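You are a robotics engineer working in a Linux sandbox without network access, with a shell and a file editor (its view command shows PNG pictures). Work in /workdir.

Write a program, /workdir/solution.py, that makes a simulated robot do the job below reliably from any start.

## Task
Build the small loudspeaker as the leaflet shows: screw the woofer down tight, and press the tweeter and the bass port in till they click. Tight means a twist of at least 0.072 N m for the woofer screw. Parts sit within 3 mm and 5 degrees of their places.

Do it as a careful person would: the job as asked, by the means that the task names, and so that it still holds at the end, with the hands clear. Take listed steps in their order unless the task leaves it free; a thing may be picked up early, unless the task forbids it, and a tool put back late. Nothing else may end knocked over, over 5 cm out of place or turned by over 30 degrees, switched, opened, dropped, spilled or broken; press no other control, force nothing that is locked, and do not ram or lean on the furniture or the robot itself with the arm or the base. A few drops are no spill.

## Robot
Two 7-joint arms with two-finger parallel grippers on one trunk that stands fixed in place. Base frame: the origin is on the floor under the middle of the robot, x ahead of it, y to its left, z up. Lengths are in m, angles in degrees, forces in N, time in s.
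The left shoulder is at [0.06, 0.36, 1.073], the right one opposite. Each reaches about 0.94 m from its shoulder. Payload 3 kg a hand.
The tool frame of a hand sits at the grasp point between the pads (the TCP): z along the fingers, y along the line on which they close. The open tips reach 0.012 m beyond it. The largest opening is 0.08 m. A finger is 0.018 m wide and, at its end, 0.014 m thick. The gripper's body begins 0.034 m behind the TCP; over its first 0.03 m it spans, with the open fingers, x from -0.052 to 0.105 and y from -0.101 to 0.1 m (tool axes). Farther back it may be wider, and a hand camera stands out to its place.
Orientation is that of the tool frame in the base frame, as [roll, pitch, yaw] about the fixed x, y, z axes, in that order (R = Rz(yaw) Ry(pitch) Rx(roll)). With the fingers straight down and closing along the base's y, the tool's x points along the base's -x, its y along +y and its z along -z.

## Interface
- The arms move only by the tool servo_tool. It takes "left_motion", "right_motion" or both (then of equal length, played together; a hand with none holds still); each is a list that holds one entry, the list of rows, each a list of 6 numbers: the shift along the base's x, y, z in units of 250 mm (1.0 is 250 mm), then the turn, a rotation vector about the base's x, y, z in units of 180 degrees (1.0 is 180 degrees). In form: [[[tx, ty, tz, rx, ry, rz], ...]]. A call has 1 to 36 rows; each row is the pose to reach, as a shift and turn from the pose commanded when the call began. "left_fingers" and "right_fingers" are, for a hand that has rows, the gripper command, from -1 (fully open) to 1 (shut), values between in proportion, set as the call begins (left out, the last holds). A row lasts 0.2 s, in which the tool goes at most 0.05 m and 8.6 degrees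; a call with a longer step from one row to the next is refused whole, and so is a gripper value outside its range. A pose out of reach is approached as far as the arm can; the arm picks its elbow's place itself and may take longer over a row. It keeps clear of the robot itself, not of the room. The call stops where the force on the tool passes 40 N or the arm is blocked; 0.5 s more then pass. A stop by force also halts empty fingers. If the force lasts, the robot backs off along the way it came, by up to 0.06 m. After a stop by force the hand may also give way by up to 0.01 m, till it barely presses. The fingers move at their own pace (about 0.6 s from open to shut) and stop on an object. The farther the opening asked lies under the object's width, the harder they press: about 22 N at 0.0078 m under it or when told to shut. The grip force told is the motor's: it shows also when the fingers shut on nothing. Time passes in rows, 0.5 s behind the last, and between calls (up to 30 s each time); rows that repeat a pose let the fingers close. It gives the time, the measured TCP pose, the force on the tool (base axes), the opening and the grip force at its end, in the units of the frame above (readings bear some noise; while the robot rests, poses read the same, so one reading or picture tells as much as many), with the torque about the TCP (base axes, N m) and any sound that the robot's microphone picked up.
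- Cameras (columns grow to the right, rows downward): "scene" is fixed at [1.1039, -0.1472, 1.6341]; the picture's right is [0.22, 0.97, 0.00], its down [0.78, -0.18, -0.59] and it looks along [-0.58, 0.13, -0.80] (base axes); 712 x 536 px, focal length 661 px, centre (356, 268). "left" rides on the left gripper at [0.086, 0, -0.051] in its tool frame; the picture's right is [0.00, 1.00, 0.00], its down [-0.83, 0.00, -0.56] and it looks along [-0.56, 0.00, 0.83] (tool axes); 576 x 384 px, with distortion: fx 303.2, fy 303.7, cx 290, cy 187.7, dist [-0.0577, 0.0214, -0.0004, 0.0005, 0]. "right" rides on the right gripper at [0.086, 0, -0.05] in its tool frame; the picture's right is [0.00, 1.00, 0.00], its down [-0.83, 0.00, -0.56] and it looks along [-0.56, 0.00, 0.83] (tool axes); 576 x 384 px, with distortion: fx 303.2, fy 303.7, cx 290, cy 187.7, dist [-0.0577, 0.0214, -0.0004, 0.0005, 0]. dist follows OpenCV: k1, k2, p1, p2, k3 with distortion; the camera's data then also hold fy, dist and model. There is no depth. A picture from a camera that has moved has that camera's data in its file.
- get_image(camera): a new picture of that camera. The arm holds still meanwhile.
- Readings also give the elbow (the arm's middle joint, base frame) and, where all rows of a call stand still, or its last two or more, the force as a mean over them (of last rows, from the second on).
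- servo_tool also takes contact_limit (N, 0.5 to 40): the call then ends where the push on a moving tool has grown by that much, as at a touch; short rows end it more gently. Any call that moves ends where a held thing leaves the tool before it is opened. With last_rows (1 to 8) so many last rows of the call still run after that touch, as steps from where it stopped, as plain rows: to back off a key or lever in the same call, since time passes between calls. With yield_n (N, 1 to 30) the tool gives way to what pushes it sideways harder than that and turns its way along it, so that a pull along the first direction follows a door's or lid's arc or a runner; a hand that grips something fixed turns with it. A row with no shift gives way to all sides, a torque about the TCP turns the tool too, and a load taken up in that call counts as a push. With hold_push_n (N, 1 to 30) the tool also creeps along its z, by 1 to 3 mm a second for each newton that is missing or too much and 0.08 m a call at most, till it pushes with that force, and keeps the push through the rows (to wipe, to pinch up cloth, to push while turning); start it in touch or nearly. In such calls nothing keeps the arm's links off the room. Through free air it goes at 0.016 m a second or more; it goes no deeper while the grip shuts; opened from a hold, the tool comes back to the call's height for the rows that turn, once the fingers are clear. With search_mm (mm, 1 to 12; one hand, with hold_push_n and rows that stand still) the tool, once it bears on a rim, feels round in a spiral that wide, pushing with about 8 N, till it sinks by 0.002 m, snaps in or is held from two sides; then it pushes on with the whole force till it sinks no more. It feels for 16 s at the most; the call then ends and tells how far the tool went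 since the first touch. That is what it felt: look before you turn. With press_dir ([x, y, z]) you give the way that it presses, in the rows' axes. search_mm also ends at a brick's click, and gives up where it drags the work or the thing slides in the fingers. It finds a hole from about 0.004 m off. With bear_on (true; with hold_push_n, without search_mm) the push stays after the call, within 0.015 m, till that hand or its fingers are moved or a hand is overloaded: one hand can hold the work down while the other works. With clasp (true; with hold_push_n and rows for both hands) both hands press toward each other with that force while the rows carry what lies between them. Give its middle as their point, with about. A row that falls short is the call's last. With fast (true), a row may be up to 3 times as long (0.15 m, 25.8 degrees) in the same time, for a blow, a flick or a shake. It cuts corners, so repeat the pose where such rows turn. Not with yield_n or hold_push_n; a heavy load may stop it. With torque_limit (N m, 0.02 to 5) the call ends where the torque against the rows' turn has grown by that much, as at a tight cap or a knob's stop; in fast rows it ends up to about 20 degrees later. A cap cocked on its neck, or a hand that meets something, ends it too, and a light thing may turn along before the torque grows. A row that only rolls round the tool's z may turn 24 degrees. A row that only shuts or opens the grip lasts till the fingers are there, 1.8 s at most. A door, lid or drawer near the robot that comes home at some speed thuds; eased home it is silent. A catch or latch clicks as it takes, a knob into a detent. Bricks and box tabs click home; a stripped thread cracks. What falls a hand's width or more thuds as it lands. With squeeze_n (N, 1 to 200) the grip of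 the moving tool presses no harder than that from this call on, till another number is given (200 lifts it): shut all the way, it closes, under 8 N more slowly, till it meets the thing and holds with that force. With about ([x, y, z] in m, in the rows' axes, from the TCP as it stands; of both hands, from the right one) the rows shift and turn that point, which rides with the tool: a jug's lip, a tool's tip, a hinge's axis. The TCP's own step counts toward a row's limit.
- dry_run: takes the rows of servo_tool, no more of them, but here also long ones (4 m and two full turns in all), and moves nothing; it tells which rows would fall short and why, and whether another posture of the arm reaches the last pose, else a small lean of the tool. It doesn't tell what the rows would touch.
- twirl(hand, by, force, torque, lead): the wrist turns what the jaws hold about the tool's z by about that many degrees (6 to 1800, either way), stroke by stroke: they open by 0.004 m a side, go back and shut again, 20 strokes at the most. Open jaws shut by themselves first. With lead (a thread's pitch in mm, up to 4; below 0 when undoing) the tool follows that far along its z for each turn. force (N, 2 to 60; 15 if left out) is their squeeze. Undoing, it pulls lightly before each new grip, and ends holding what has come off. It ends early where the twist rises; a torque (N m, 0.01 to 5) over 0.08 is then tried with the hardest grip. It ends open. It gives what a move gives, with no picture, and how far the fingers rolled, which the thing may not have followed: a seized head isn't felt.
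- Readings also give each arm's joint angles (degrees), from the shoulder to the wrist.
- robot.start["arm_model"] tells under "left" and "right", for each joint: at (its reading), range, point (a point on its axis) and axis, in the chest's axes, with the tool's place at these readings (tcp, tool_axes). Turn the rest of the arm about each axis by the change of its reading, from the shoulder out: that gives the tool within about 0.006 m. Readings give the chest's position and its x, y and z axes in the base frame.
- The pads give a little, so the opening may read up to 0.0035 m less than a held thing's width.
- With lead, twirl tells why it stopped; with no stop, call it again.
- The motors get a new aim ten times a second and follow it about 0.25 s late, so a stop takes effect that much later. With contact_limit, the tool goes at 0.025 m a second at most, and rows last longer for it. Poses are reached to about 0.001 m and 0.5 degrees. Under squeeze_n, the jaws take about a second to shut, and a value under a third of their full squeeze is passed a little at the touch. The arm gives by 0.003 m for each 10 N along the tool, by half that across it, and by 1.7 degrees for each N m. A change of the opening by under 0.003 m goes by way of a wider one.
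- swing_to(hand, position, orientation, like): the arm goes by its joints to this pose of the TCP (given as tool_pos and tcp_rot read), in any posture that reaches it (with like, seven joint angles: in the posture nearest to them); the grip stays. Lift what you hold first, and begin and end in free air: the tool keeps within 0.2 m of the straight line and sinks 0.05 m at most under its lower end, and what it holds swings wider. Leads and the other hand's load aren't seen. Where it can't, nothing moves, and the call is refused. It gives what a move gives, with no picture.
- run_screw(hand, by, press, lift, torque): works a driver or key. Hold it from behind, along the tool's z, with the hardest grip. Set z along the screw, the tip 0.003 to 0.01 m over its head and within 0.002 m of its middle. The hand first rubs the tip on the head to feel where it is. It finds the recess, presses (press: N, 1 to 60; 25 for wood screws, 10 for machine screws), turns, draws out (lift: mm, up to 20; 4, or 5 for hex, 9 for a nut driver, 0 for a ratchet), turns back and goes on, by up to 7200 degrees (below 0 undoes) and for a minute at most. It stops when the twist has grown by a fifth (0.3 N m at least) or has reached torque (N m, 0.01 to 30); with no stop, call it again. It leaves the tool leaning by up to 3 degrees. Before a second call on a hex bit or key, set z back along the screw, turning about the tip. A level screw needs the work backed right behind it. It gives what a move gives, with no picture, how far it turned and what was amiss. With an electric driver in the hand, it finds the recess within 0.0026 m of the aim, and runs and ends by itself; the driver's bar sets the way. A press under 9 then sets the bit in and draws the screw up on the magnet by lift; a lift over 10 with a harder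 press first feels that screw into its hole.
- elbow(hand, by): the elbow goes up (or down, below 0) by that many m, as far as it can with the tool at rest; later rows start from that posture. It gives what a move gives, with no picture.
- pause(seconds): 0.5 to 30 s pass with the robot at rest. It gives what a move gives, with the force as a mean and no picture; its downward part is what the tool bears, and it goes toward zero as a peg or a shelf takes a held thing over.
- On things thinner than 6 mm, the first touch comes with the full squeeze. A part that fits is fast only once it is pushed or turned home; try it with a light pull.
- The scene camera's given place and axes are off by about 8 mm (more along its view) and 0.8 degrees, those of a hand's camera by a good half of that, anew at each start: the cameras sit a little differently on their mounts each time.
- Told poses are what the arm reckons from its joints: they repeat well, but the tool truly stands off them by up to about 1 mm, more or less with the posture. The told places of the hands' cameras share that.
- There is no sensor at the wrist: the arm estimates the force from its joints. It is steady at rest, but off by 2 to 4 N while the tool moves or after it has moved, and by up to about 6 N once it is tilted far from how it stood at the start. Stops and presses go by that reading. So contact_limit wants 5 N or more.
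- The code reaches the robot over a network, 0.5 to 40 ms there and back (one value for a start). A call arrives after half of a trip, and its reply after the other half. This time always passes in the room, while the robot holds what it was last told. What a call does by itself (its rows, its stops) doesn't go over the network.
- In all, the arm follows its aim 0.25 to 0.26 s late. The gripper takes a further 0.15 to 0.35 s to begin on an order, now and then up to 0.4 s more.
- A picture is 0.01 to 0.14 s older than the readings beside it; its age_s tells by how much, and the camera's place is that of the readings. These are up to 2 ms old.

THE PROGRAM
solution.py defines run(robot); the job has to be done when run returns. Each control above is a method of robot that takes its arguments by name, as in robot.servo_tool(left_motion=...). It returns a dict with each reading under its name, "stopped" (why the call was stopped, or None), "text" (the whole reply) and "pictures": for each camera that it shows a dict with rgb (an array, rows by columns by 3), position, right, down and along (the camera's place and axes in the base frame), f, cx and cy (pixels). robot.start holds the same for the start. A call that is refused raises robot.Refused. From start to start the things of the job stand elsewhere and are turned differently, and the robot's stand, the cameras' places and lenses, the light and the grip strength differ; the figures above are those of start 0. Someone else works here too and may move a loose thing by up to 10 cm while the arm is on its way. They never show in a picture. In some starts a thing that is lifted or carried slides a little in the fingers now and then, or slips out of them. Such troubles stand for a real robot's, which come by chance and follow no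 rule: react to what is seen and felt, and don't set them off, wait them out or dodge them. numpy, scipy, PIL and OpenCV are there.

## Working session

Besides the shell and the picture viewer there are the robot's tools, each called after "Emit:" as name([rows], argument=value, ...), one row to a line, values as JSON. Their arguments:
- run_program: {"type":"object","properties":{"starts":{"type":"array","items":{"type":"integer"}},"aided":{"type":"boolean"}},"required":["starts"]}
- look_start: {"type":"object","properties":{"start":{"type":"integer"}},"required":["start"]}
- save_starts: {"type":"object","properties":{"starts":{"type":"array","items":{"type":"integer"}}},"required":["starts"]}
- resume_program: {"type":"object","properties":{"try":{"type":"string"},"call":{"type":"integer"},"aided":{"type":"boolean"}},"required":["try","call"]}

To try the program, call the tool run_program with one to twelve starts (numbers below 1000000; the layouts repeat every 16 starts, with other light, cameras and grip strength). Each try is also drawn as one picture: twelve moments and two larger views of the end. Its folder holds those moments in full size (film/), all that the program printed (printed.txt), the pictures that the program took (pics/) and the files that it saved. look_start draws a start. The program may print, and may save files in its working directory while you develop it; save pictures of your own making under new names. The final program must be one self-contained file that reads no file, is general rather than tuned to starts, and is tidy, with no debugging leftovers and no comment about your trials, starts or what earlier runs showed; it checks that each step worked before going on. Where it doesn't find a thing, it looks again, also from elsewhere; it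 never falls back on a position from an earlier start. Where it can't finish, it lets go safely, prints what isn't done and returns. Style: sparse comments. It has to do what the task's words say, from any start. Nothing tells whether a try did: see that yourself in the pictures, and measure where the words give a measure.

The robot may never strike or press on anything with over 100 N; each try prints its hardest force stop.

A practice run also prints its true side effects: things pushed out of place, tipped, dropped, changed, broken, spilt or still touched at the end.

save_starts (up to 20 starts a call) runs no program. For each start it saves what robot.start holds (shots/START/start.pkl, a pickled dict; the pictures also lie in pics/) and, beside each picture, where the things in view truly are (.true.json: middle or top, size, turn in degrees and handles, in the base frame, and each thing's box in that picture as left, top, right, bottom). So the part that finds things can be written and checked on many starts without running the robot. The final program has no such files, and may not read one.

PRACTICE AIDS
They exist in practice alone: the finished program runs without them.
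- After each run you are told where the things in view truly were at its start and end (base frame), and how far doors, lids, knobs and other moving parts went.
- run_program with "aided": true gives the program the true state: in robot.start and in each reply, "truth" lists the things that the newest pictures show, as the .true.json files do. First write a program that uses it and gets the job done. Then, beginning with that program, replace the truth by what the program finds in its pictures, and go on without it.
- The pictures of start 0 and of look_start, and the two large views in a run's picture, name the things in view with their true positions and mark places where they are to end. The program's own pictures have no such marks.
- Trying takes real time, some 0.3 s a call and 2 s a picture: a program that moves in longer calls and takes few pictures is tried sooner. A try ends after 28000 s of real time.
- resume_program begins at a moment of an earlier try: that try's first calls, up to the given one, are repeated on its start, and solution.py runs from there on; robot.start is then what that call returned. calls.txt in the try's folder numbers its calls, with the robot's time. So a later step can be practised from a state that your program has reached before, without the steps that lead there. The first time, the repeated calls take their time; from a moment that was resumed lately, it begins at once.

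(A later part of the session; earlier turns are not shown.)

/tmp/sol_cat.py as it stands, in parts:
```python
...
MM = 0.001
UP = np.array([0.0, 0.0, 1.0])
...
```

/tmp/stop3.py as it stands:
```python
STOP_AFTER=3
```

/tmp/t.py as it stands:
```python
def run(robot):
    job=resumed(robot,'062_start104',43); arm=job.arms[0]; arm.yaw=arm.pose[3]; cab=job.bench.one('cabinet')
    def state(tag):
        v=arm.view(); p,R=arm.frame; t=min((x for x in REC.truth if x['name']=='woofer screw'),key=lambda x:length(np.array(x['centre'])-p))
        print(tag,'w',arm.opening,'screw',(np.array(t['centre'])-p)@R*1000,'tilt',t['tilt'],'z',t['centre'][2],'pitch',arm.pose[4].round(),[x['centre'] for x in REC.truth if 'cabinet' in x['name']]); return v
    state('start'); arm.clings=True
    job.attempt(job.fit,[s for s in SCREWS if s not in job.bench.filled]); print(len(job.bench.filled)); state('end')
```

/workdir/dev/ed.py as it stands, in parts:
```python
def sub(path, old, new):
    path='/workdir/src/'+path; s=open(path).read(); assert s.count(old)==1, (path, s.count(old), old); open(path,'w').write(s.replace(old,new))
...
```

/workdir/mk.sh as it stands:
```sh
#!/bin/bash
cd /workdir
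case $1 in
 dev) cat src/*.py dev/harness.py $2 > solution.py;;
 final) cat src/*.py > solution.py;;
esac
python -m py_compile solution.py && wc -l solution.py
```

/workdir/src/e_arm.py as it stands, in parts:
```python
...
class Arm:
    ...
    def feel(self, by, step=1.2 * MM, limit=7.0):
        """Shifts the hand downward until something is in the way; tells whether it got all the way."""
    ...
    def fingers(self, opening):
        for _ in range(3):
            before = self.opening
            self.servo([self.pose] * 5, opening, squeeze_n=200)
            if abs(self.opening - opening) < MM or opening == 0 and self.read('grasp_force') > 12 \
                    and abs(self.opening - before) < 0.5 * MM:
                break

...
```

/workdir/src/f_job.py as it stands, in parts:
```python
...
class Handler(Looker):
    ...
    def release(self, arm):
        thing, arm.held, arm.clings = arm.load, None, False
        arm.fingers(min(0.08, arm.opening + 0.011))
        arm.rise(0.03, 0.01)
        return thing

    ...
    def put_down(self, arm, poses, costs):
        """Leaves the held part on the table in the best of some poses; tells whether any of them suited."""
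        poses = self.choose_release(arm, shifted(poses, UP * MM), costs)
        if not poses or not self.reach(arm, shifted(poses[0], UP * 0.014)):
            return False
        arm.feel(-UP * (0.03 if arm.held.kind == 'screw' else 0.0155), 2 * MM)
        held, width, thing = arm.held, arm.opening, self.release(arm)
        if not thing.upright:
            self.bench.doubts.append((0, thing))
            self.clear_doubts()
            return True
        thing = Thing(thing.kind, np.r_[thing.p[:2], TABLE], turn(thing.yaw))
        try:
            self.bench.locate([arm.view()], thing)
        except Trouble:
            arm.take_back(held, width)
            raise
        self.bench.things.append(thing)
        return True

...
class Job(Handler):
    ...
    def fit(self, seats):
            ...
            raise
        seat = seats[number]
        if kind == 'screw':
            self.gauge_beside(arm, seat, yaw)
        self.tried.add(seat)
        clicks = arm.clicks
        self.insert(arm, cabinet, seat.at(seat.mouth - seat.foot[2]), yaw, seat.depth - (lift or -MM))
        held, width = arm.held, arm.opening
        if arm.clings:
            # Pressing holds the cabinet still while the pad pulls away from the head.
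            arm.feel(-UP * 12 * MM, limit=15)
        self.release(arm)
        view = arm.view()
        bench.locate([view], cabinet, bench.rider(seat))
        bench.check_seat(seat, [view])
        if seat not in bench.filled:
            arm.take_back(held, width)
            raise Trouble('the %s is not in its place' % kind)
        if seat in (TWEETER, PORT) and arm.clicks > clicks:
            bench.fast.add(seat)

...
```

```bash
cd /workdir; cat dev/harness.py; cat dev/ed.py; cat dev/lg.sh; ls runs | tail -8; W=170 dev/lg.sh 066 0 60 | tail -60
```

```text
import pickle, sys, traceback, copy
np.set_printoptions(precision=1, suppress=True, linewidth=200)
KIND={'loudspeaker cabinet':'cabinet','woofer':'woofer','tweeter':'tweeter','bass port':'port','woofer screw':'screw','yellow screwdriver block':'stand','woofer screw block':'block','electric cross screwdriver':'driver'}
MID={'cabinet':.05,'woofer':.023,'tweeter':.0125,'port':.0325,'screw':.01,'stand':.035,'block':.012,'driver':.153}
class Recorder:
    def __init__(s,robot): s._r=robot; s.start=robot.start; s.Refused=robot.Refused; s.n=0; s.k=0; s.job=None; s.truth=[]
    def __getattr__(s,name):
        f=getattr(s._r,name)
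        def call(**kw):
            o=f(**kw); s.k+=1; s.truth=o.get('truth') or s.truth
            fr=sys._getframe(1); names=[]
            while fr and fr.f_code.co_name not in('run','advance'): names.append(fr.f_code.co_name); fr=fr.f_back
            tag='<'.join(n for n in names if n not in('servo','view','build','<lambda>','wrapped','attempt','go','view_among'))
            extra=[x[:150] for x in o['text'].split('\n') if x.startswith(('heard','stopped','row','left hand','right hand')) or 'short' in x]
            extra=['touch' if 'as much as was asked' in x else x for x in extra]
            side=kw.get('hand') or ('left' if 'left_motion' in kw else 'right')
            if name=='get_image':
                s.n+=1; j=s.job
                pickle.dump({'pic':o['pictures'][kw['camera']],'side':kw['camera'],'tag':tag,'call':s.k,'last':{k:v for k,v in {**j.readings,**o}.items() if k not in('pictures','arm_model')},'state':state(j)},open('p%03d.pkl'%s.n,'wb'))
                LOG.write('%d pic %d %s %s\n'%(s.k,s.n,kw['camera'],tag))
            else: LOG.write('%d t%s %s %s %s %s w%s F%s q%s %s\n'%(s.k,o['t'],side[0],tag,o[side+'_tool_pos'],o[side+'_tcp_rot'],o[side+'_grip_width'],o[side+'_wrist_force'],[round(x) for x in o[side+'_joint angles']],extra or ''))
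            if set(extra)-{'touch','heard: snap'}: print('  call',s.k,tag[:30],[x[:90] for x in extra])
            LOG.flush()
            return o
        return call
def flat(t): return t and (t.kind,t.p.copy(),t.R.copy())
def state(j):
    b=j.bench; ix=lambda S:sorted(SEATS.index(x) for x in S)
    return dict(things=[flat(t) for t in b.things],filled=ix(b.filled),fast=ix(b.fast),tried=ix(j.tried),corners=b.corners,floor=b.floor,held=[flat(a.held) for a in j.arms],pinch=[a.pinch for a in j.arms],
        mounts=[a.mount.copy() for a in j.arms],homes={k:flat(t) for k,t in j.homes.items()},flags={k:getattr(j,k) for k in('calibrated','failures','mapped','checked','checks')})
def restore(j,d):
    b=j.bench; T=lambda t:t and Thing(*t); b.things=[T(t) for t in d['things']]; b.corners,b.floor=d['corners'],d['floor']
    b.filled,b.fast,j.tried=({SEATS[i] for i in d[k]} for k in('filled','fast','tried')); j.homes={k:T(t) for k,t in d['homes'].items()}
    for a,h,p,m in zip(j.arms,d['held'],d['pinch'],d['mounts']): a.held,a.pinch=T(h),p; a.mount[:]=m
    for k,v in d['flags'].items(): setattr(j,k,v)
def err(t):
    c=[x for x in REC.truth if KIND.get(x['name'])==t.kind]
    if not c: return '%s at %s tilt %.0f'%(t.kind,t.p*1000,t.tilt)
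    m=t.world([0,0,MID[t.kind]]); x=min(c,key=lambda x:length(np.array(x['centre'])-m)); per={'woofer':90,'driver':180}.get(t.kind,180)
    return '%s err %s yaw %.1f tilt %.1f/%s'%(t.kind,(m-x['centre'])*1000,(t.yaw-x['yaw']+per/2)%per-per/2,t.tilt,x.get('tilt',0))
def note(*a): LOG.write('   # '+' '.join(map(str,a))+'\n'); LOG.flush()
def spy(owner,name,after):
    f=getattr(owner,name) if owner else globals()[name]
    def wrapped(*a,**k):
        try: r=f(*a,**k)
        except Exception as e: note(name,'raised',repr(e),'last share %.2f'%SH[0]); raise
        after(r,*a); return r
    if owner: setattr(owner,name,wrapped)
    else: globals()[name]=wrapped
SH=[0]
def keep(r,*a): SH[0]=r[0]
def setup(robot):
    global LOG,REC
    LOG=open('log.txt','w'); REC=Recorder(robot); job=REC.job=Job(REC)
    spy(None,'refine',keep); spy(None,'track',keep)
    spy(Bench,'locate',lambda r,b,v,t,*h:note('locate %.2f'%SH[0],err(t)))
    spy(Arm,'see_gripped',lambda r,a,*x:note('gripped %.2f'%SH[0],err(a.load),'hand',a.pose[3:]))
    spy(Arm,'see_held',lambda r,a,*x:note('held %.2f'%SH[0],err(a.load)))
    spy(Bench,'in_seat',lambda r,b,s,v:note('in_seat %.2f'%r[0],err(r[1]),'off',(r[1].p-b.rider(s).p)*1000,'%.1f'%r[1].within(b.rider(s).p,b.rider(s).R).yaw))
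    spy(Bench,'map_parts',lambda r,b,*a:note('map',[(t.kind,(t.p[:2]*1000).round().tolist()) for t in b.things],'doubts',[(round(s,2),t.kind,(t.p*1000).round().tolist(),round(t.tilt)) for s,t in b.doubts]))
    spy(Bench,'search_part',lambda r,b,k,v,*a:note('search',k,len(v),[(round(s,2),(t.p*1000).round().tolist(),round(t.tilt)) for s,t in r[:6]]))
    g0=Arm.gauge
    def gauge(a,spot):
        b=a.held.p.copy(); r=g0(a,spot); note('gauge %.1f'%((a.held.p-b)@(b-EYE)/length(b-EYE)*1000),r); return r
    Arm.gauge=gauge
    spy(Handler,'way_to_place',lambda r,*a:note('place',r))
    spy(Job,'run_down',lambda r,j,a,h:note('run_down',r,'sunk %.1f'%((h[2]-a.load.p[2])*1000)))
    def attempt(self,action,*a):
        try: action(*a); return True
        except Exception as e:
            print('Setback:',repr(e),'call',REC.k,'pic',REC.n,[f.name for f in traceback.extract_tb(e.__traceback__) if f.name not in('wrapped','<lambda>')][2:]); note('SETBACK',repr(e),traceback.format_exc() if not isinstance(e,Trouble) else '')
            if globals().get('STOP_AFTER') is not None and self.failures>=STOP_AFTER: self.failures=99
            return False
    Job.attempt=attempt
    return job
def run(robot):
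    job=setup(robot); job.build(); print('calls',REC.k,'t',job.readings['t'])
def resumed(robot,run,pic):
    d=pickle.load(open('/workdir/runs/%s/p%03d.pkl'%(run,pic),'rb')); n=int(run.split('start')[1])
    st=pickle.load(open('/workdir/shots/%d/start.pkl'%(n%16),'rb'))
    for k in('arm_model','chest position'): robot.start.setdefault(k,st[k])
    job=setup(robot); job.readings.update(robot.pause(seconds=.5)); restore(job,d['state']); return job
def sub(path, old, new):
    path='/workdir/src/'+path; s=open(path).read(); assert s.count(old)==1, (path, s.count(old), old); open(path,'w').write(s.replace(old,new))
def between(path, a, b, new):
    path='/workdir/src/'+path; s=open(path).read(); assert s.count(a)==1,(path,a); i=s.index(a); j=s.index(b,i); open(path,'w').write(s[:i]+new+s[j:])
A,B,D1,D2,D3,D4,E,F='a_geometry.py b_planning.py d1_looks.py d2_fitting.py d3_search.py d4_bench.py e_arm.py f_job.py'.split()
#!/bin/bash
# lg.sh run from to [extra grep -v pattern]: compact log between calls
awk -v a=$2 -v b=$3 '{ if ($1 ~ /^[0-9]+$/) k=$1; if (k>=a && k<=b) print }' /workdir/runs/$1/log.txt | grep -v "view_about\|close_views\|sink<\|# search\|# map" | grep -v "${4:-NOTHING}" | sed 's/np.float64//g; s/<follow_route//; s/<fetch<fit//; s/<spoilt//; s/ t[0-9.]* / /; s/ F\[[^]]*\]//; s/<travel//; s/<insert<fit//; s/, /,/g' | cut -c1-${W:-150}
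062_start108
062_start109
062_start110
062_start111
063_start104
064_start104
065_start104
066_start104awk: fatal: cannot open file `/workdir/runs/066/log.txt' for reading: No such file or directory
```

```bash
cd /workdir; cut -c1-220 runs/066_start104/log.txt | head -80; cat runs/066_start104/printed.txt
```

```text
1 pic 1 right state
   # place (0, np.float64(-128.0), np.float64(0.002))
2 t301.3 r move<follow_route<travel<aim<gauge_beside<fit [0.5042, -0.0574, 0.8816] [-178.8, -0.4, -116.9] w0.0075 F[1.2, -0.5, 0.5] q[38, 15, -3, 130, -1, 35, -28] 
3 t302.6 r move<follow_route<travel<aim<gauge_beside<fit [0.4921, -0.0596, 0.8667] [-178.8, -0.9, -108.9] w0.0075 F[-0.1, -0.9, 0.4] q[37, 16, -2, 132, -2, 32, -34] 
4 pic 2 right aim<gauge_beside<fit
   # locate 0.51 cabinet err [-0.1 -0.5  0. ] yaw -0.1 tilt 0.0/0
   # held 0.44 screw err [ 1.1 -0.4 -0.8] yaw -37.9 tilt 3.1/5
5 t304.1 r move<follow_route<travel<aim<gauge_beside<fit [0.4918, -0.0597, 0.8815] [-178.9, -1.0, -108.9] w0.0075 F[1.9, -0.5, -0.9] q[37, 14, -2, 132, -2, 34, -34] 
6 t305.2 r move<follow_route<travel<aim<gauge_beside<fit [0.4868, -0.057, 0.8683] [-175.6, -0.8, -109.9] w0.0075 F[1.1, -0.8, 0.7] q[39, 15, -3, 134, -7, 30, -28] 
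7 pic 3 right aim<gauge_beside<fit
   # locate 0.61 cabinet err [ 0.  -0.9  0. ] yaw -0.2 tilt 0.0/0
   # held 0.42 screw err [ 1.1 -0.2 -0.4] yaw -37.9 tilt 0.7/2
8 t306.6 r move<aim<gauge_beside<fit [0.4873, -0.0571, 0.8681] [-176.2, -1.2, -109.9] w0.0075 F[1.8, -0.1, -0.6] q[39, 15, -3, 134, -6, 31, -29] 
9 t307.8 r sink<gauge<gauge<gauge_beside<fit [0.486, -0.0572, 0.857] [-176.2, -1.2, -109.9] w0.0075 F[1.9, -0.2, -0.7] q[39, 16, -3, 134, -6, 29, -29] 
10 t309.8 r feel<gauge<gauge<gauge_beside<fit [0.4863, -0.0572, 0.8532] [-176.2, -1.2, -109.9] w0.0075 F[0.9, -0.2, 2.5] q[39, 17, -3, 134, -6, 29, -28] ['touch']
11 t311.1 r feel<gauge<gauge<gauge_beside<fit [0.4861, -0.0575, 0.8532] [-176.2, -1.2, -109.9] w0.0075 F[1.6, 0.9, 1.5] q[39, 17, -3, 134, -6, 29, -29] ['touch']
12 t312.0 r rise<gauge<gauge<gauge_beside<fit [0.4857, -0.0578, 0.8691] [-176.2, -1.2, -109.9] w0.0075 F[1.4, -0.2, -0.7] q[38, 14, -3, 134, -6, 31, -29] 
   # gauge -0.8 True
13 t312.8 r move<follow_route<travel<aim<insert<fit [0.5, -0.055, 0.8707] [-175.8, -1.6, -110.4] w0.0075 F[0.1, -2.1, 2.4] q[38, 16, -3, 131, -7, 32, -29] 
14 pic 4 right aim<insert<fit
   # locate 0.53 cabinet err [ 0.  -0.8  0. ] yaw -0.2 tilt 0.0/0
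   # held 0.40 screw err [ 0.5 -0.7  0.3] yaw -37.4 tilt 0.5/2
15 t314.1 r move<aim<insert<fit [0.5001, -0.0554, 0.8697] [-175.4, -1.7, -110.4] w0.0075 F[2.1, 0.2, 2.0] q[39, 16, -3, 131, -7, 32, -28] 
16 t314.9 r sink<insert<fit [0.4999, -0.0539, 0.8661] [-175.4, -1.6, -110.4] w0.0075 F[0.3, -0.7, 0.0] q[39, 17, -3, 131, -7, 31, -28] 
17 t315.8 r sink<insert<fit [0.5, -0.0554, 0.8623] [-175.4, -1.6, -110.4] w0.0075 F[0.8, -1.1, 0.6] q[38, 17, -3, 131, -7, 31, -28] 
18 t316.5 r sink<insert<fit [0.5, -0.0555, 0.8582] [-175.4, -1.6, -110.4] w0.0075 F[-0.2, -1.1, 0.1] q[38, 18, -3, 131, -8, 30, -28] 
19 t318.4 r feel<insert<fit [0.5001, -0.0555, 0.8502] [-175.4, -1.6, -110.4] w0.0075 F[2.0, 0.2, -0.4] q[38, 19, -3, 131, -8, 29, -28] 
20 t319.1 r feel<insert<fit [0.5003, -0.0554, 0.8476] [-175.4, -1.6, -110.4] w0.0075 F[2.0, 0.5, 1.0] q[38, 19, -3, 131, -8, 29, -28] 
21 pic 5 right still_upright<insert<fit
   # held 0.40 screw err [0.5 0.  0.5] yaw -37.4 tilt 0.7/2
22 t321.7 r feel<fit [0.4999, -0.0554, 0.8463] [-175.5, -1.4, -110.3] w0.0075 F[1.2, -0.3, 2.2] q[38, 19, -3, 131, -8, 28, -28] ['touch']
23 t323.5 r feel<fit [0.4999, -0.0555, 0.8463] [-175.5, -1.2, -110.3] w0.0075 F[0.9, -1.5, -1.0] q[38, 19, -3, 131, -7, 28, -28] ['touch']
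24 t325.2 r fingers<release<fit [0.4998, -0.0554, 0.8466] [-175.7, -1.7, -110.2] w0.0186 F[1.0, 0.6, 2.5] q[38, 19, -3, 131, -7, 29, -28] 
25 t326.5 r rise<release<fit [0.4995, -0.0555, 0.8759] [-175.6, -1.6, -110.3] w0.0186 F[2.7, -0.7, -0.1] q[38, 15, -2, 131, -7, 32, -28] 
26 pic 6 right fit
   # locate 0.51 cabinet err [-0.1 -0.2  0. ] yaw 0.5 tilt 0.0/0
   # in_seat 0.26 screw err [  0.6  -0.6 -37.5] yaw 89.8 tilt 11.9/3 off [ 1.5  1.4 -7.3] -0.7
27 t328.5 r fingers<take_back<fit [0.4995, -0.0555, 0.8758] [-175.6, -1.7, -110.3] w0.0075 F[2.1, 0.0, 0.0] q[38, 15, -2, 131, -7, 33, -28] 
28 t330.0 r fingers<take_back<fit [0.4995, -0.0555, 0.8758] [-175.6, -1.7, -110.3] w0.0075 F[1.6, 0.0, -0.7] q[38, 15, -2, 131, -7, 33, -28] 
   # SETBACK Trouble('the screw is not in its place') 
29 pic 7 right state
start w 0.0075 screw [-0.3  0.7 13.2] tilt 5 z 0.864 pitch 0.0 [[0.527, -0.02, 0.78]]
Setback: Trouble('the screw is not in its place') call 28 pic 6 []
4
end w 0.0075 screw [-0.1  0.4 13.8] tilt 3 z 0.862 pitch 2.0 [[0.523, -0.02, 0.78]]
```

```bash
cd /workdir/dev; cat > e_tmp.py <<'EOF'
from ed import *
sub(F,"""            # Pressing holds the cabinet still while the pad pulls away from the head.
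            arm.feel(-UP * 12 * MM, limit=15)
""","""            # With the fingers ajar, a push down strips the head off the pad.
            arm.fingers(width + 4 * MM)
            arm.feel(-UP * 6 * MM, limit=20)
""")
EOF
python e_tmp.py; cd ..; ./mk.sh dev /tmp/t.py
```

```text
2192 solution.py
```

Emit:
resume_program(try="062_start104", call=180, aided=true)

```text
start 104: the program ran to its end; ended at 327 s after 28 calls; force stops 0; side effects: none; picture: runs/067_start104/film.png
truly, at the start (base frame, m): loudspeaker cabinet middle [0.559, -0.022, 0.78], turned -3.0 degrees; woofer middle [0.426, 0.009, 0.753], turned -14.0 degrees; woofer screw middle [0.651, -0.151, 0.74], turned 115.0 degrees; woofer screw middle [0.514, 0.113, 0.74], turned -147.0 degrees; woofer screw middle [0.642, 0.065, 0.74], turned 39.0 degrees; woofer screw middle [0.76, 0.016, 0.74], turned -2.0 degrees; tweeter middle [0.467, 0.127, 0.742], turned 103.0 degrees; bass port middle [0.454, -0.113, 0.762], turned 7.0 degrees; loudspeaker leaflet middle [0.64, 0.356, 0.863], turned 14.0 degrees; electric cross screwdriver middle [0.723, 0.137, 0.889], turned 8.0 degrees; way bar (green end pushed in: it drives in; red: o middle [0.723, 0.133, 0.838], slid to 0.005 (shut -0.005, open 0.005); electric cross screwdriver shaft middle [0.723, 0.138, 0.785], turned to -0.0 degrees (shut 0.0, open 360.0); yellow screwdriver block middle [0.722, 0.138, 0.765], turned 8.0 degrees; cross screwdriver middle [0.74, -0.099, 0.745], turned -1.0 degrees
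truly, at the end (base frame, m): loudspeaker cabinet middle [0.525, -0.02, 0.78], turned 7.0 degrees; woofer middle [0.525, -0.02, 0.819], turned 7.0 degrees; woofer screw middle [0.559, -0.047, 0.832], turned -139.0 degrees; woofer screw middle [0.49, 0.007, 0.832], turned -155.0 degrees; woofer screw middle [0.498, -0.054, 0.832], turned -85.0 degrees; woofer screw middle [0.552, 0.015, 0.832], turned 133.0 degrees; tweeter middle [0.467, 0.127, 0.742], turned 103.0 degrees; bass port middle [0.411, -0.072, 0.762], turned -2.0 degrees; woofer screw block middle [0.715, -0.027, 0.742], turned 0.0 degrees; cross screwdriver middle [0.74, -0.099, 0.745], turned -1.0 degrees; way bar (green end pushed in: it drives in; red: o middle [0.723, 0.133, 0.838], slid to 0.005 (shut -0.005, open 0.005); electric cross screwdriver middle [0.723, 0.137, 0.889], turned 8.0 degrees; yellow screwdriver block middle [0.722, 0.138, 0.765], turned 8.0 degrees; power valve middle [0.899, -0.012, 0.804], turned -130.0 degrees; driver valve middle [0.899, -0.092, 0.786], turned -115.0 degrees; power valve middle [0.899, 0.068, 0.804], turned -75.0 degrees
truly, parts that move: way bar (green end pushed in: it drives in; red: o slides from -5 (shut) to 5 (open) mm: 5 at the start, 5 to 5 on the way, 5 at the end; electric cross screwdriver shaft turns from 0 (shut) to 360 (open) degrees: -0 at the start, -0 to -0 on the way, -0 at the end
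start w 0.0075 screw [-0.3  0.7 13.2] tilt 5 z 0.864 pitch 0.0 [[0.527, -0.02, 0.78]]
5
end w 0.0229 screw [-1.1  4.  38.7] tilt 0 z 0.832 pitch 1.0 [[0.525, -0.02, 0.78]]
```

```bash
cd /workdir; cut -c1-200 runs/067_start104/log.txt | tail -16
```

```text
15 t314.2 r move<aim<insert<fit [0.5001, -0.0552, 0.8702] [-175.7, -1.3, -110.2] w0.0075 F[1.4, 1.4, 1.0] q[38, 16, -3, 131, -7, 31, -29] 
16 t314.9 r sink<insert<fit [0.4996, -0.0546, 0.8662] [-175.7, -1.3, -110.2] w0.0075 F[0.5, -0.2, -0.1] q[38, 16, -3, 131, -7, 31, -29] 
17 t315.6 r sink<insert<fit [0.4997, -0.0542, 0.8622] [-175.7, -1.3, -110.2] w0.0075 F[1.0, 0.2, 0.0] q[38, 17, -3, 131, -7, 30, -28] 
18 t316.3 r sink<insert<fit [0.4997, -0.0541, 0.8589] [-175.7, -1.3, -110.2] w0.0075 F[1.3, -0.2, -0.3] q[38, 18, -3, 131, -7, 30, -28] 
19 t318.4 r feel<insert<fit [0.4995, -0.0546, 0.8505] [-175.7, -1.3, -110.2] w0.0075 F[1.8, -0.6, -0.6] q[38, 19, -3, 131, -7, 29, -28] 
20 t319.3 r feel<insert<fit [0.4993, -0.0543, 0.8479] [-175.7, -1.3, -110.2] w0.0075 F[1.6, -0.4, 0.8] q[38, 19, -3, 131, -7, 29, -28] 
21 pic 5 right still_upright<insert<fit
   # held 0.37 screw err [-0.1  0.2  0.6] yaw -37.2 tilt 0.3/2
22 t321.3 r fingers<fit [0.4988, -0.0543, 0.8466] [-175.7, -1.3, -110.2] w0.0119 F[-0.8, 0.6, -1.9] q[38, 19, -3, 131, -7, 28, -28] 
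23 t323.0 r feel<fit [0.4991, -0.0543, 0.8462] [-175.9, -1.1, -110.1] w0.0122 F[-6.9, -4.0, 11.0] q[38, 19, -3, 131, -7, 28, -29] 
24 t325.3 r fingers<release<fit [0.4998, -0.0546, 0.8465] [-176.0, -1.0, -110.1] w0.0229 F[2.8, 0.9, 1.1] q[38, 19, -2, 131, -6, 28, -29] 
25 t326.6 r rise<release<fit [0.4991, -0.0548, 0.8709] [-176.0, -1.1, -110.1] w0.0229 F[2.1, -1.1, 0.6] q[38, 16, -2, 132, -6, 31, -29] 
26 pic 6 right fit
   # locate 0.53 cabinet err [-0.1 -0.2  0. ] yaw 0.1 tilt 0.0/0
   # in_seat 0.55 screw err [-0.2 -1.1 -0.3] yaw -87.9 tilt 0.1/0 off [-0.2 -0.2 -0.3] 0.0
27 pic 7 right state
```

```bash
cd /workdir; cat src/a_geometry.py src/b_planning.py
```

```text
"""Builds the small loudspeaker: woofer, its four screws, tweeter and bass port."""
import itertools
from contextlib import suppress
from dataclasses import dataclass, field, replace

import cv2
import numpy as np
from scipy.optimize import least_squares
from scipy.spatial.transform import Rotation

MM = 0.001
UP = np.array([0.0, 0.0, 1.0])
DOWN = np.diag([-1.0, 1.0, -1.0])
TABLE = 0.73


class Trouble(Exception):
    """A step that did not work."""


class NoWay(Trouble):
    """A move for which there is no room or reach."""


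# ---------------------------------------------------------------- shapes

def turn(yaw=0.0, pitch=0.0, roll=0.0):
    return Rotation.from_euler('ZYX', [yaw, pitch, roll], degrees=True).as_matrix()


def axes(pose):
    """Tool axes of poses given as x, y, z, yaw, pitch, roll; all angles nil is straight down."""
    return Rotation.from_euler('ZYX', np.asarray(pose)[..., 3:], degrees=True).as_matrix() @ DOWN


def turn_between(a, b):
    """The rotation vector, in degrees, that takes the axes a to the axes b."""
    return Rotation.from_matrix(b @ a.T).as_rotvec(degrees=True)


def shifted(pose, by):
    return pose + np.concatenate([by, np.zeros(np.shape(by))], -1)


def grid(*ranges):
    return np.array(list(itertools.product(*ranges)), float)


def length(v):
    return np.linalg.norm(v, axis=-1)


@dataclass
class Solid:
    """An upright box or cylinder in a thing's frame."""
    middle: np.ndarray
    half: np.ndarray
    round: bool

    def distance(self, points):
        x, y, z = np.abs(points - self.middle).T
        q = [np.hypot(x, y) - self.half[0]] if self.round else [x - self.half[0], y - self.half[1]]
        q = np.array(q + [z - self.half[2]])
        return np.sqrt((np.maximum(q, 0) ** 2).sum(0)) + np.minimum(q.max(0), 0)

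    def rim(self):
        a, b = (np.linspace(-h, h, int(h / 0.004) + 2) for h in self.half[:2])
        if self.round:
            angles = np.linspace(0, 2 * np.pi, 3 * len(a) + 2, endpoint=False)
            ring = self.half[0] * np.c_[np.cos(angles), np.sin(angles)]
        else:
            ring = np.vstack([grid(a, b[[0, -1]]), grid(a[[0, -1]], b)])
        return self.middle + np.c_[ring, np.zeros(len(ring))]

    def surface(self):
        heights = np.linspace(-1, 1, int(self.half[2] / 0.004) + 2) * self.half[2]
        return np.vstack([self.rim() + UP * z for z in heights])


def box(x, y, low, high, at=(0, 0)):
    return Solid(np.array([*at, (low + high) / 2]) * MM, np.array([x, y, high - low]) * MM / 2, False)


def cylinder(across, low, high):
    return replace(box(across, across, low, high), round=True)


CORNERS = grid(*[(-1, 1)] * 3)
SOLIDS = {
    'cabinet': [box(110, 200, 0, 100)],
    'woofer': [cylinder(44, 0, 16), cylinder(50, 16, 34), box(74, 74, 34, 37), cylinder(58, 37, 46)],
    'tweeter': [cylinder(29.6, 0, 15), cylinder(42, 15, 25.5)],
    'port': [cylinder(25.2, 0, 60), cylinder(36, 60, 65)],
    'screw': [cylinder(4.8, 0, 16), cylinder(8.5, 16, 20)],
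    'driver': [cylinder(6, 0, 90), cylinder(28, 90, 115), box(8, 62, 98, 107), box(42, 42, 115, 220)],
    'stand': [box(105, 70, 0, 70)],
    'block': [box(144, 36, 0, 24)],
    'hand driver': [cylinder(33, 0, 103), cylinder(8, 103, 204)],
    'rack': [box(118, 210, 0, 28), box(118, 206, 28, 140)],
    'leaflet': [box(428, 314, -200, 3, (0, 157))],
    'finger': [box(22, 17, -10, 13, (0, 7.5)), box(24, 28, -45, -6, (0, 18))],
    'table': [box(1400, 2000, -60, 0)],
    'wall': [box(4000, 1000, -1000, 1000, (0, 500))],
}


@dataclass(eq=False)
class Thing:
    kind: str
    p: np.ndarray
    R: np.ndarray = field(default_factory=turn)

    def world(self, points):
        return np.asarray(points) @ self.R.T + self.p

    def distance(self, points):
        local = (points - self.p) @ self.R
        return np.min([solid.distance(local) for solid in SOLIDS[self.kind]], 0)

    def surface(self):
        return self.world(np.vstack([solid.surface() for solid in SOLIDS[self.kind]]))

    def outline(self):
        """Points round its footprint, a little above the table, as balls."""
        points = self.world(np.vstack([solid.rim() for solid in SOLIDS[self.kind]]))
        return as_balls(points * [1, 1, 0] + UP * (TABLE + 0.012))

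    def bounds(self):
        corners = self.world(np.vstack([s.middle + CORNERS * s.half for s in SOLIDS[self.kind]]))
        return corners.min(0), corners.max(0)

    def within(self, p, R):
        """The same thing, told in the frame p, R."""
        return Thing(self.kind, (self.p - p) @ R, R.T @ self.R)

    def carried(self, p, R):
        return Thing(self.kind, R @ self.p + p, R @ self.R)

    @property
    def yaw(self):
        return np.degrees(np.arctan2(self.R[1, 0], self.R[0, 0]))

    @property
    def tilt(self):
        return np.degrees(np.arccos(np.clip(self.R[2, 2], -1, 1)))

    @property
    def upright(self):
        return self.tilt < 15


def clearance(balls, things, far=0.02):
    """Least gap between sets of balls (..., n, 4) and the things."""
    flat = balls.reshape(-1, 4)
    x, y, z, r = np.ascontiguousarray(flat.T)
    reach = r + far
    gap = np.full(len(flat), far)
    for thing in things:
        low, high = thing.bounds()
        near = np.flatnonzero((z - reach < high[2]) & (x + reach > low[0]) & (x - reach < high[0])
                              & (y + reach > low[1]) & (y - reach < high[1]))
        if len(near):
            gap[near] = np.minimum(gap[near], thing.distance(flat[near, :3]) - r[near])
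    return gap.reshape(balls.shape[:-1]).min(-1)


def as_balls(points, radius=0.0):
    return np.concatenate([points, np.broadcast_to(radius, points.shape[:-1])[..., None]], -1)


def posed(balls, poses):
    """Balls of the tool frame at each of the poses."""
    poses = np.atleast_2d(poses)
    return as_balls(balls[:, :3] @ axes(poses).transpose(0, 2, 1) + poses[:, None, :3], balls[:, 3])


def hand_balls(opening):
    w = opening / 2 / MM
    rods = [((6, w + 3, 9), (6, w + 3, -3), 3), ((6, w + 11, 9), (6, w + 11, -3), 3),
            ((5, w + 12, -8), (5, w + 20, -24), 6), ((5, w + 20, -24), (5, w + 20, -32), 6),
            ((12, 4, -43), (12, 94, -43), 8), ((12, 92, -50), (15, 92, -106), 11)]
    rods = [(np.multiply(a, s), np.multiply(b, s), r) for a, b, r in rods
            for s in itertools.product((-1, 1), (-1, 1), (1,))]
    rods += [((0, -78, -62), (0, 78, -62), 25), ((0, -76, -92), (0, 76, -92), 28),
             ((0, 0, -140), (0, 0, -220), 52), ((0, -70, -132), (0, 70, -132), 25),
             ((30, 0, -84), (80, 0, -70), 12)]
    for y in (-9, 9):
        rods += [((-44, y, -54), (-44, y, -80), 8), ((-44, y, -54), (-26, y, -54), 8),
                 ((80, y, -64), (94, y, -54), 7), ((94, y, -54), (105, y, -70), 7)]
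    balls = []
    for a, b, r in rods:
        count = int(length(np.subtract(a, b)) / max(r * 0.8, 4)) + 2
        balls.append(as_balls(np.linspace(a, b, count), r))
    return np.vstack(balls) * MM


# ---------------------------------------------------------------- kinematics

class Chain:
    def __init__(self, model, chest):
        self.rest = np.radians(model['at'])
        self.limits = np.radians(model['range']) + np.radians([4, -4])
        self.points = np.array(model['point']) + chest
        self.axes = np.array(model['axis']) / length(model['axis'])[:, None]
        self.tcp = np.array(model['tcp']) + chest
        self.R = np.array(model['tool_axes']).T

    def forward(self, q):
        R, t = np.tile(np.eye(3), (len(q), 1, 1)), np.zeros((len(q), 3))
        points, hinges = [], []
        for j, (point, axis) in enumerate(zip(self.points, self.axes)):
            points.append(R @ point + t)
            hinges.append(R @ axis)
            R = R @ Rotation.from_rotvec(np.outer(q[:, j] - self.rest[j], axis)).as_matrix()
            t = points[-1] - R @ point
        return R @ self.tcp + t, R @ self.R, np.stack(points, 1), np.stack(hinges, 1)

    def solve(self, poses, q, pose):
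        """Joints that the arm takes on its way from q at pose to each of the poses, and which it reaches.

        It must not stretch out, nor straighten its wrist on the way, which would then flip."""
        q, bent = np.broadcast_to(q, (len(poses), 7)), True
        for share in np.minimum(np.arange(1, 25) / 14, 1):
            aim = pose + (poses - pose) * share
            p, R, points, hinges = self.forward(q)
            error = np.c_[aim[:, :3] - p, 0.3 * Rotation.from_matrix(axes(aim) @ R.transpose(0, 2, 1)).as_rotvec()]
            J = np.concatenate([np.cross(hinges, p[:, None] - points), 0.3 * hinges], 2)
            step = (J @ np.linalg.solve(J.transpose(0, 2, 1) @ J + 3e-4 * np.eye(6), error[..., None]))[..., 0]
            step *= np.minimum(1, 0.5 / np.abs(step).max(1).clip(1e-9))[:, None]
            q = np.clip(q + step, *self.limits.T)
            bent &= q[:, 5] > np.radians(9)
        return q, bent & (q[:, 3] > np.radians(38)) & (length(error) < 0.7 * MM)

    def balls(self, q):
        _, _, points, hinges = self.forward(q)
        wrist, side = points[:, 5], -np.sign(self.points[0, 1]) * hinges[:, 5]
        back = hinges[:, 4] * np.sign((hinges[:, 4] * (points[:, 3] - wrist)).sum(1))[:, None]
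        spots = [(0, 0, 55), (50, 0, 55), (85, 0, 50), (90, 70, 45), (70, 140, 45), (20, 210, 65), (0, 280, 65)]
        centres = [wrist + (a * side + b * back) * MM for a, b, _ in spots] + [points[:, 3], points[:, 2]]
        return as_balls(np.stack(centres, 1), np.array([r for *_, r in spots] + [85, 85]) * MM)


# ---------------------------------------------------------------- planning

@dataclass
class Grip:
    """Where the fingers take a kind of thing (mm) and how far the hand may lean (degrees)."""
    point: tuple
    width: float
    opening: float
    depths: tuple
    pitch: float
    across: tuple = ()
    along: tuple = (0,)
    skew: float = 0


GRIPS = {
    'woofer': Grip((0, 0, 42), 58, 76, (8.5,), 0),
    'tweeter': Grip((0, 0, 20), 42, 58, (6,), 30),
    'port': Grip((0, 0, 62), 36, 50, (3,), 30),
    'screw': Grip((0, 0, 18), 8.5, 19, (5.5, 8), 50, (), (0, -3.5, 3.5)),
    'driver': Grip((0, 0, 194), 42, 64, (0,), 0, (0, 90)),
    'cabinet': Grip((0, 89.7, 94), 20.5, 30, (3,), 20, (0,)),
}
SIDE_GRIPS = {
    'woofer': Grip((0, 0, 35.5), 74, 80, (2, 5), 50, (0,)),
    'tweeter': Grip((0, 0, 20), 42, 58, (4, 7), 50, (0,), (0, -3, 3)),
    'port': Grip((0, 0, 62), 36, 50, (3, 6), 50, (0,), (0, -3, 3)),
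    'screw': Grip((0, 0, 18), 8.5, 19, (10, 11, 12), 15, (0,), (0, -3, 3)),
    'driver': Grip((0, 0, 175), 42, 64, (0,), 45, (0,)),
}
TAIL_GRIPS = {
    'woofer': Grip((0, 0, 4), 44, 62, (3, 6), 50),
    'tweeter': Grip((0, 0, 5), 29.6, 46, (6,), 50),
    'port': Grip((0, 0, 8), 25.2, 42, (3,), 50),
    'screw': Grip((0, 0, 4), 4.8, 16, (6,), 50),
}
# For only shifting a fallen part, at whatever angle; its width is then not known.
LOOSE_GRIPS = {
    'woofer': Grip((0, 0, 30), 0, 80, (4, 12), 50, (), (0, -10, 10)),
    'tweeter': Grip((0, 0, 16), 0, 64, (2, 6), 50),
    'port': Grip((0, 0, 31), 0, 80, (2, 8), 50, (), (0, -14, 14)),
    'screw': Grip((0, 0, 12), 0, 32, (9, 10.5), 40, (), (0, -3, 3, -6, 6)),
}
# A last resort, since a screw that is gripped askew shifts in the fingers.
SKEW_GRIP = replace(GRIPS['screw'], skew=24)
SAFE = 4 * MM
HOVER = np.array([0, 0, 0.03])
EYE = np.array([0.086, 0.0, -0.05])


def grip_for(thing):
    grips = GRIPS if thing.upright else SIDE_GRIPS if thing.tilt < 130 else TAIL_GRIPS
    if thing.kind not in grips:
        raise NoWay('the %s has fallen over' % thing.kind)
    return grips[thing.kind]


def effort(poses):
    return (poses[:, 4] / 40) ** 2 + (poses[:, 5] / 16) ** 2


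def heading(thing):
    return thing.yaw if thing.upright else np.degrees(np.arctan2(thing.R[1, 2], thing.R[0, 2]))


def grasps(thing, grip):
    """Poses from which the fingers can close on a thing, and what speaks against each."""
    pitches = [p for p in range(-40, 51, 5) if abs(p) <= grip.pitch]
    rolls = [r for r in range(-24, 25, 8) if abs(r) <= grip.skew]
    yaws = [a + b for a in grip.across for b in (0, 180)] or range(0, 360, 10)
    along, depth, yaw, pitch, roll = grid(grip.along, grip.depths, yaws, pitches, rolls).T
    poses = np.c_[np.tile(thing.world(np.array(grip.point) * MM), (len(yaw), 1)), yaw + heading(thing), pitch, roll]
    R = axes(poses)
    poses = shifted(poses, -(R[:, :, 0] * along[:, None] + R[:, :, 2] * depth[:, None]) * MM)
    costs = effort(poses) + 0.2 * (depth - grip.depths[0]) + np.abs(along) / max(*grip.along, 1)
    if thing.upright:
        panel_hidden = thing.kind == 'driver' and np.abs(np.sin(np.radians(yaw)))
        # A head that lies level with the groove across the pads may stick in it.
        grooved = (thing.kind == 'screw') & (np.abs(pitch) < 12) & (depth < 7)
        return poses, costs + 1.5 * panel_hidden + 8 * grooved + np.maximum(0, -pitch) / 60
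    gap = clearance(posed(hand_balls((grip.width or grip.opening) * MM), poses), [thing])
    if not grip.width:
        head_off = np.abs(((thing.world(UP * 0.018) - poses[:, :3]) * R[:, :, 0]).sum(1)) * (thing.kind == 'screw')
        fits = (gap > 2.5 * MM) & (head_off < 6.5 * MM)
        costs += 2 * np.abs(np.sin(np.radians(2 * yaw))) + np.abs(np.sin(np.radians(yaw)))
    else:
        lean = np.degrees(np.arccos(np.clip(-R[:, :, 2] @ thing.R[:, 2], -1, 1)))
        # A screw can be turned in the fingers later, most easily if it points away from the camera.
        most = 180 if thing.tilt > 130 else np.where(yaw > 90, 83, 67) if thing.kind == 'screw' else 62
        fits, costs = (gap > -MM) & (lean < most), costs + (np.abs(pitch) if thing.kind == 'screw' else lean) / 6
    return poses[fits], costs[fits]


def choose(arms, poses, costs, balls, things, grounds, watch=None, hover=HOVER, count=1):
    """The best of the poses that an arm reaches without touching anything: (arm, pose) pairs.

    The hand may come closer to the grounds. The camera must see the point to watch from where it hovers."""
    order = np.argsort(costs, kind='stable')
    found = []
    screens = [thing for thing in things + grounds
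               if watch is not None and (thing.kind not in TAIL_GRIPS or thing.distance(watch[None]) > 3 * MM)]
    for start in range(0, len(order), 400):
        chunk = order[start:start + 400]
        if len(found) >= count and costs[chunk[0]] > found[count - 1][0]:
            break
        for sparse in (7, 1):
            placed = posed(balls[::sparse], poses[chunk])
            gap = np.minimum(clearance(placed, things, 0.012), clearance(placed, grounds) + 2.5 * MM)
            chunk, gap = chunk[gap >= SAFE], gap[gap >= SAFE]
            if not len(chunk):
                break
        if len(chunk) and watch is not None:
            eyes = posed(as_balls(EYE[None]), shifted(poses[chunk], hover))[:, 0, :3]
            seen = clearance(as_balls(np.linspace(watch, eyes, 24, axis=1)), screens) > 3 * MM
            chunk, gap = chunk[seen], gap[seen]
        for arm in arms if len(chunk) else ():
            own = arm.unwound(poses[chunk])
            strain = arm.strain(own, things + grounds)
            total = costs[chunk] + (0.012 - gap) / (3 * MM) + strain + np.abs(own[:, 3] - arm.pose[3]) / 600
            found += [(t, arm, pose) for t, pose in zip(total, own) if np.isfinite(t)]
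        found.sort(key=lambda entry: entry[0])
    return [entry[1:] for entry in found[:count]]


def between(a, b, step=0.01, degrees=4.0):
    count = int(max(length(b[:3] - a[:3]) / step, length(b[3:] - a[3:]) / degrees)) + 1
    return np.linspace(a, b, count + 1)[1:]


def route(arm, goal, balls, things):
    """Corners of the lowest free way to a pose: straight up, across, straight down."""
    start = arm.pose
    middle = (start + goal) / 2
    toward = arm.chain.points[0] - middle[:3]
    detours = [[], [shifted(middle, toward * [0.2, 0.2, 0]) * [1, 1, 1, 1, 0, 0]],
               [shifted(start, toward * [0.25, 0.25, 0])], [shifted(goal, toward * [0.25, 0.25, 0])]]
    for detour in detours:
        for height in np.arange(min(start[2], goal[2], 1.25), 1.26, 0.015):
            corners = [np.r_[c[:2], max(c[2], height), c[3:]] for c in (start, *detour, goal)]
            way = np.vstack([between(a, b) for a, b in zip(corners, corners[1:])])
            if clearance(posed(balls, way), things).min() < 0.012:
                continue
            if np.isfinite(arm.strain(np.vstack([corners, way[::3]]), things)).all():
                return corners + [goal]
    raise NoWay('no free way for the %s arm' % arm.side)


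def placings(held, pose, spot, yaws):
    """Tool poses that stand a held thing upright on a spot, turned to each of the yaws."""
    thing = held.carried(pose[:3], axes(pose))
    lean = np.cross(thing.R[:, 2], UP)
    level = Rotation.from_rotvec(lean / max(length(lean), 1e-9) * np.radians(thing.tilt)).as_matrix()
    upright = replace(thing, R=level @ thing.R)
    R = np.array([turn(yaw - upright.yaw) @ level @ axes(pose) for yaw in yaws])
    return np.c_[spot - R @ held.p, Rotation.from_matrix(R @ DOWN).as_euler('ZYX', degrees=True)]


def lowered(held, poses, spot, hand=np.zeros((0, 4))):
    """The same tool poses, shifted till a held thing is over a spot and it or the hand rests on its level."""
    poses = poses * [0, 0, 0, 1, 1, 1]
    points = posed(as_balls(held.surface()), poses)
    balls = np.hstack([points, posed(hand, poses)])
    middles = (points.min(1) + points.max(1))[:, :2] / 2
    return shifted(poses, spot - np.c_[middles, (balls[..., 2] - balls[..., 3]).min(1)])


def viewing(target, distance, yaw, pitch):
    """Tool poses that aim the hand's camera at a point from a distance."""
    distance, yaw, pitch = np.broadcast_arrays(*np.atleast_1d(distance, yaw, pitch))
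    poses = np.c_[np.broadcast_to(target, (len(yaw), 3)), yaw, pitch, 0 * yaw]
    offsets = EYE + np.outer(distance, [-0.56, 0, 0.83])
    return shifted(poses, -np.einsum('nij,nj->ni', axes(poses), offsets))
```

```bash
cd /workdir/dev; cat > e_tmp.py <<'EOF'
from ed import *
sub(F,"""        if arm.clings:
            # With the fingers ajar, a push down strips the head off the pad.
            arm.fingers(width + 4 * MM)
            arm.feel(-UP * 6 * MM, limit=20)
        self.release(arm)
""","""        self.release(arm)
""")
sub(F,"""        thing, arm.held, arm.clings = arm.load, None, False
        arm.fingers(min(0.08, arm.opening + 0.011))
""","""        thing, width, clings = arm.load, arm.opening, arm.clings
        arm.held, arm.clings = None, False
        if clings:
            # With the fingers ajar, a push down strips a screw's head off the pad.
            arm.fingers(width + 4 * MM)
            arm.feel(-UP * 6 * MM, limit=20)
        arm.fingers(min(0.08, width + 0.011))
""")
EOF
python e_tmp.py; cd ..; grep -n least_squares src/*; ./mk.sh dev /tmp/stop3.py; cp -r src /tmp/src_bak_0620
```

```text
src/a_geometry.py:8:from scipy.optimize import least_squares
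2187 solution.py
```

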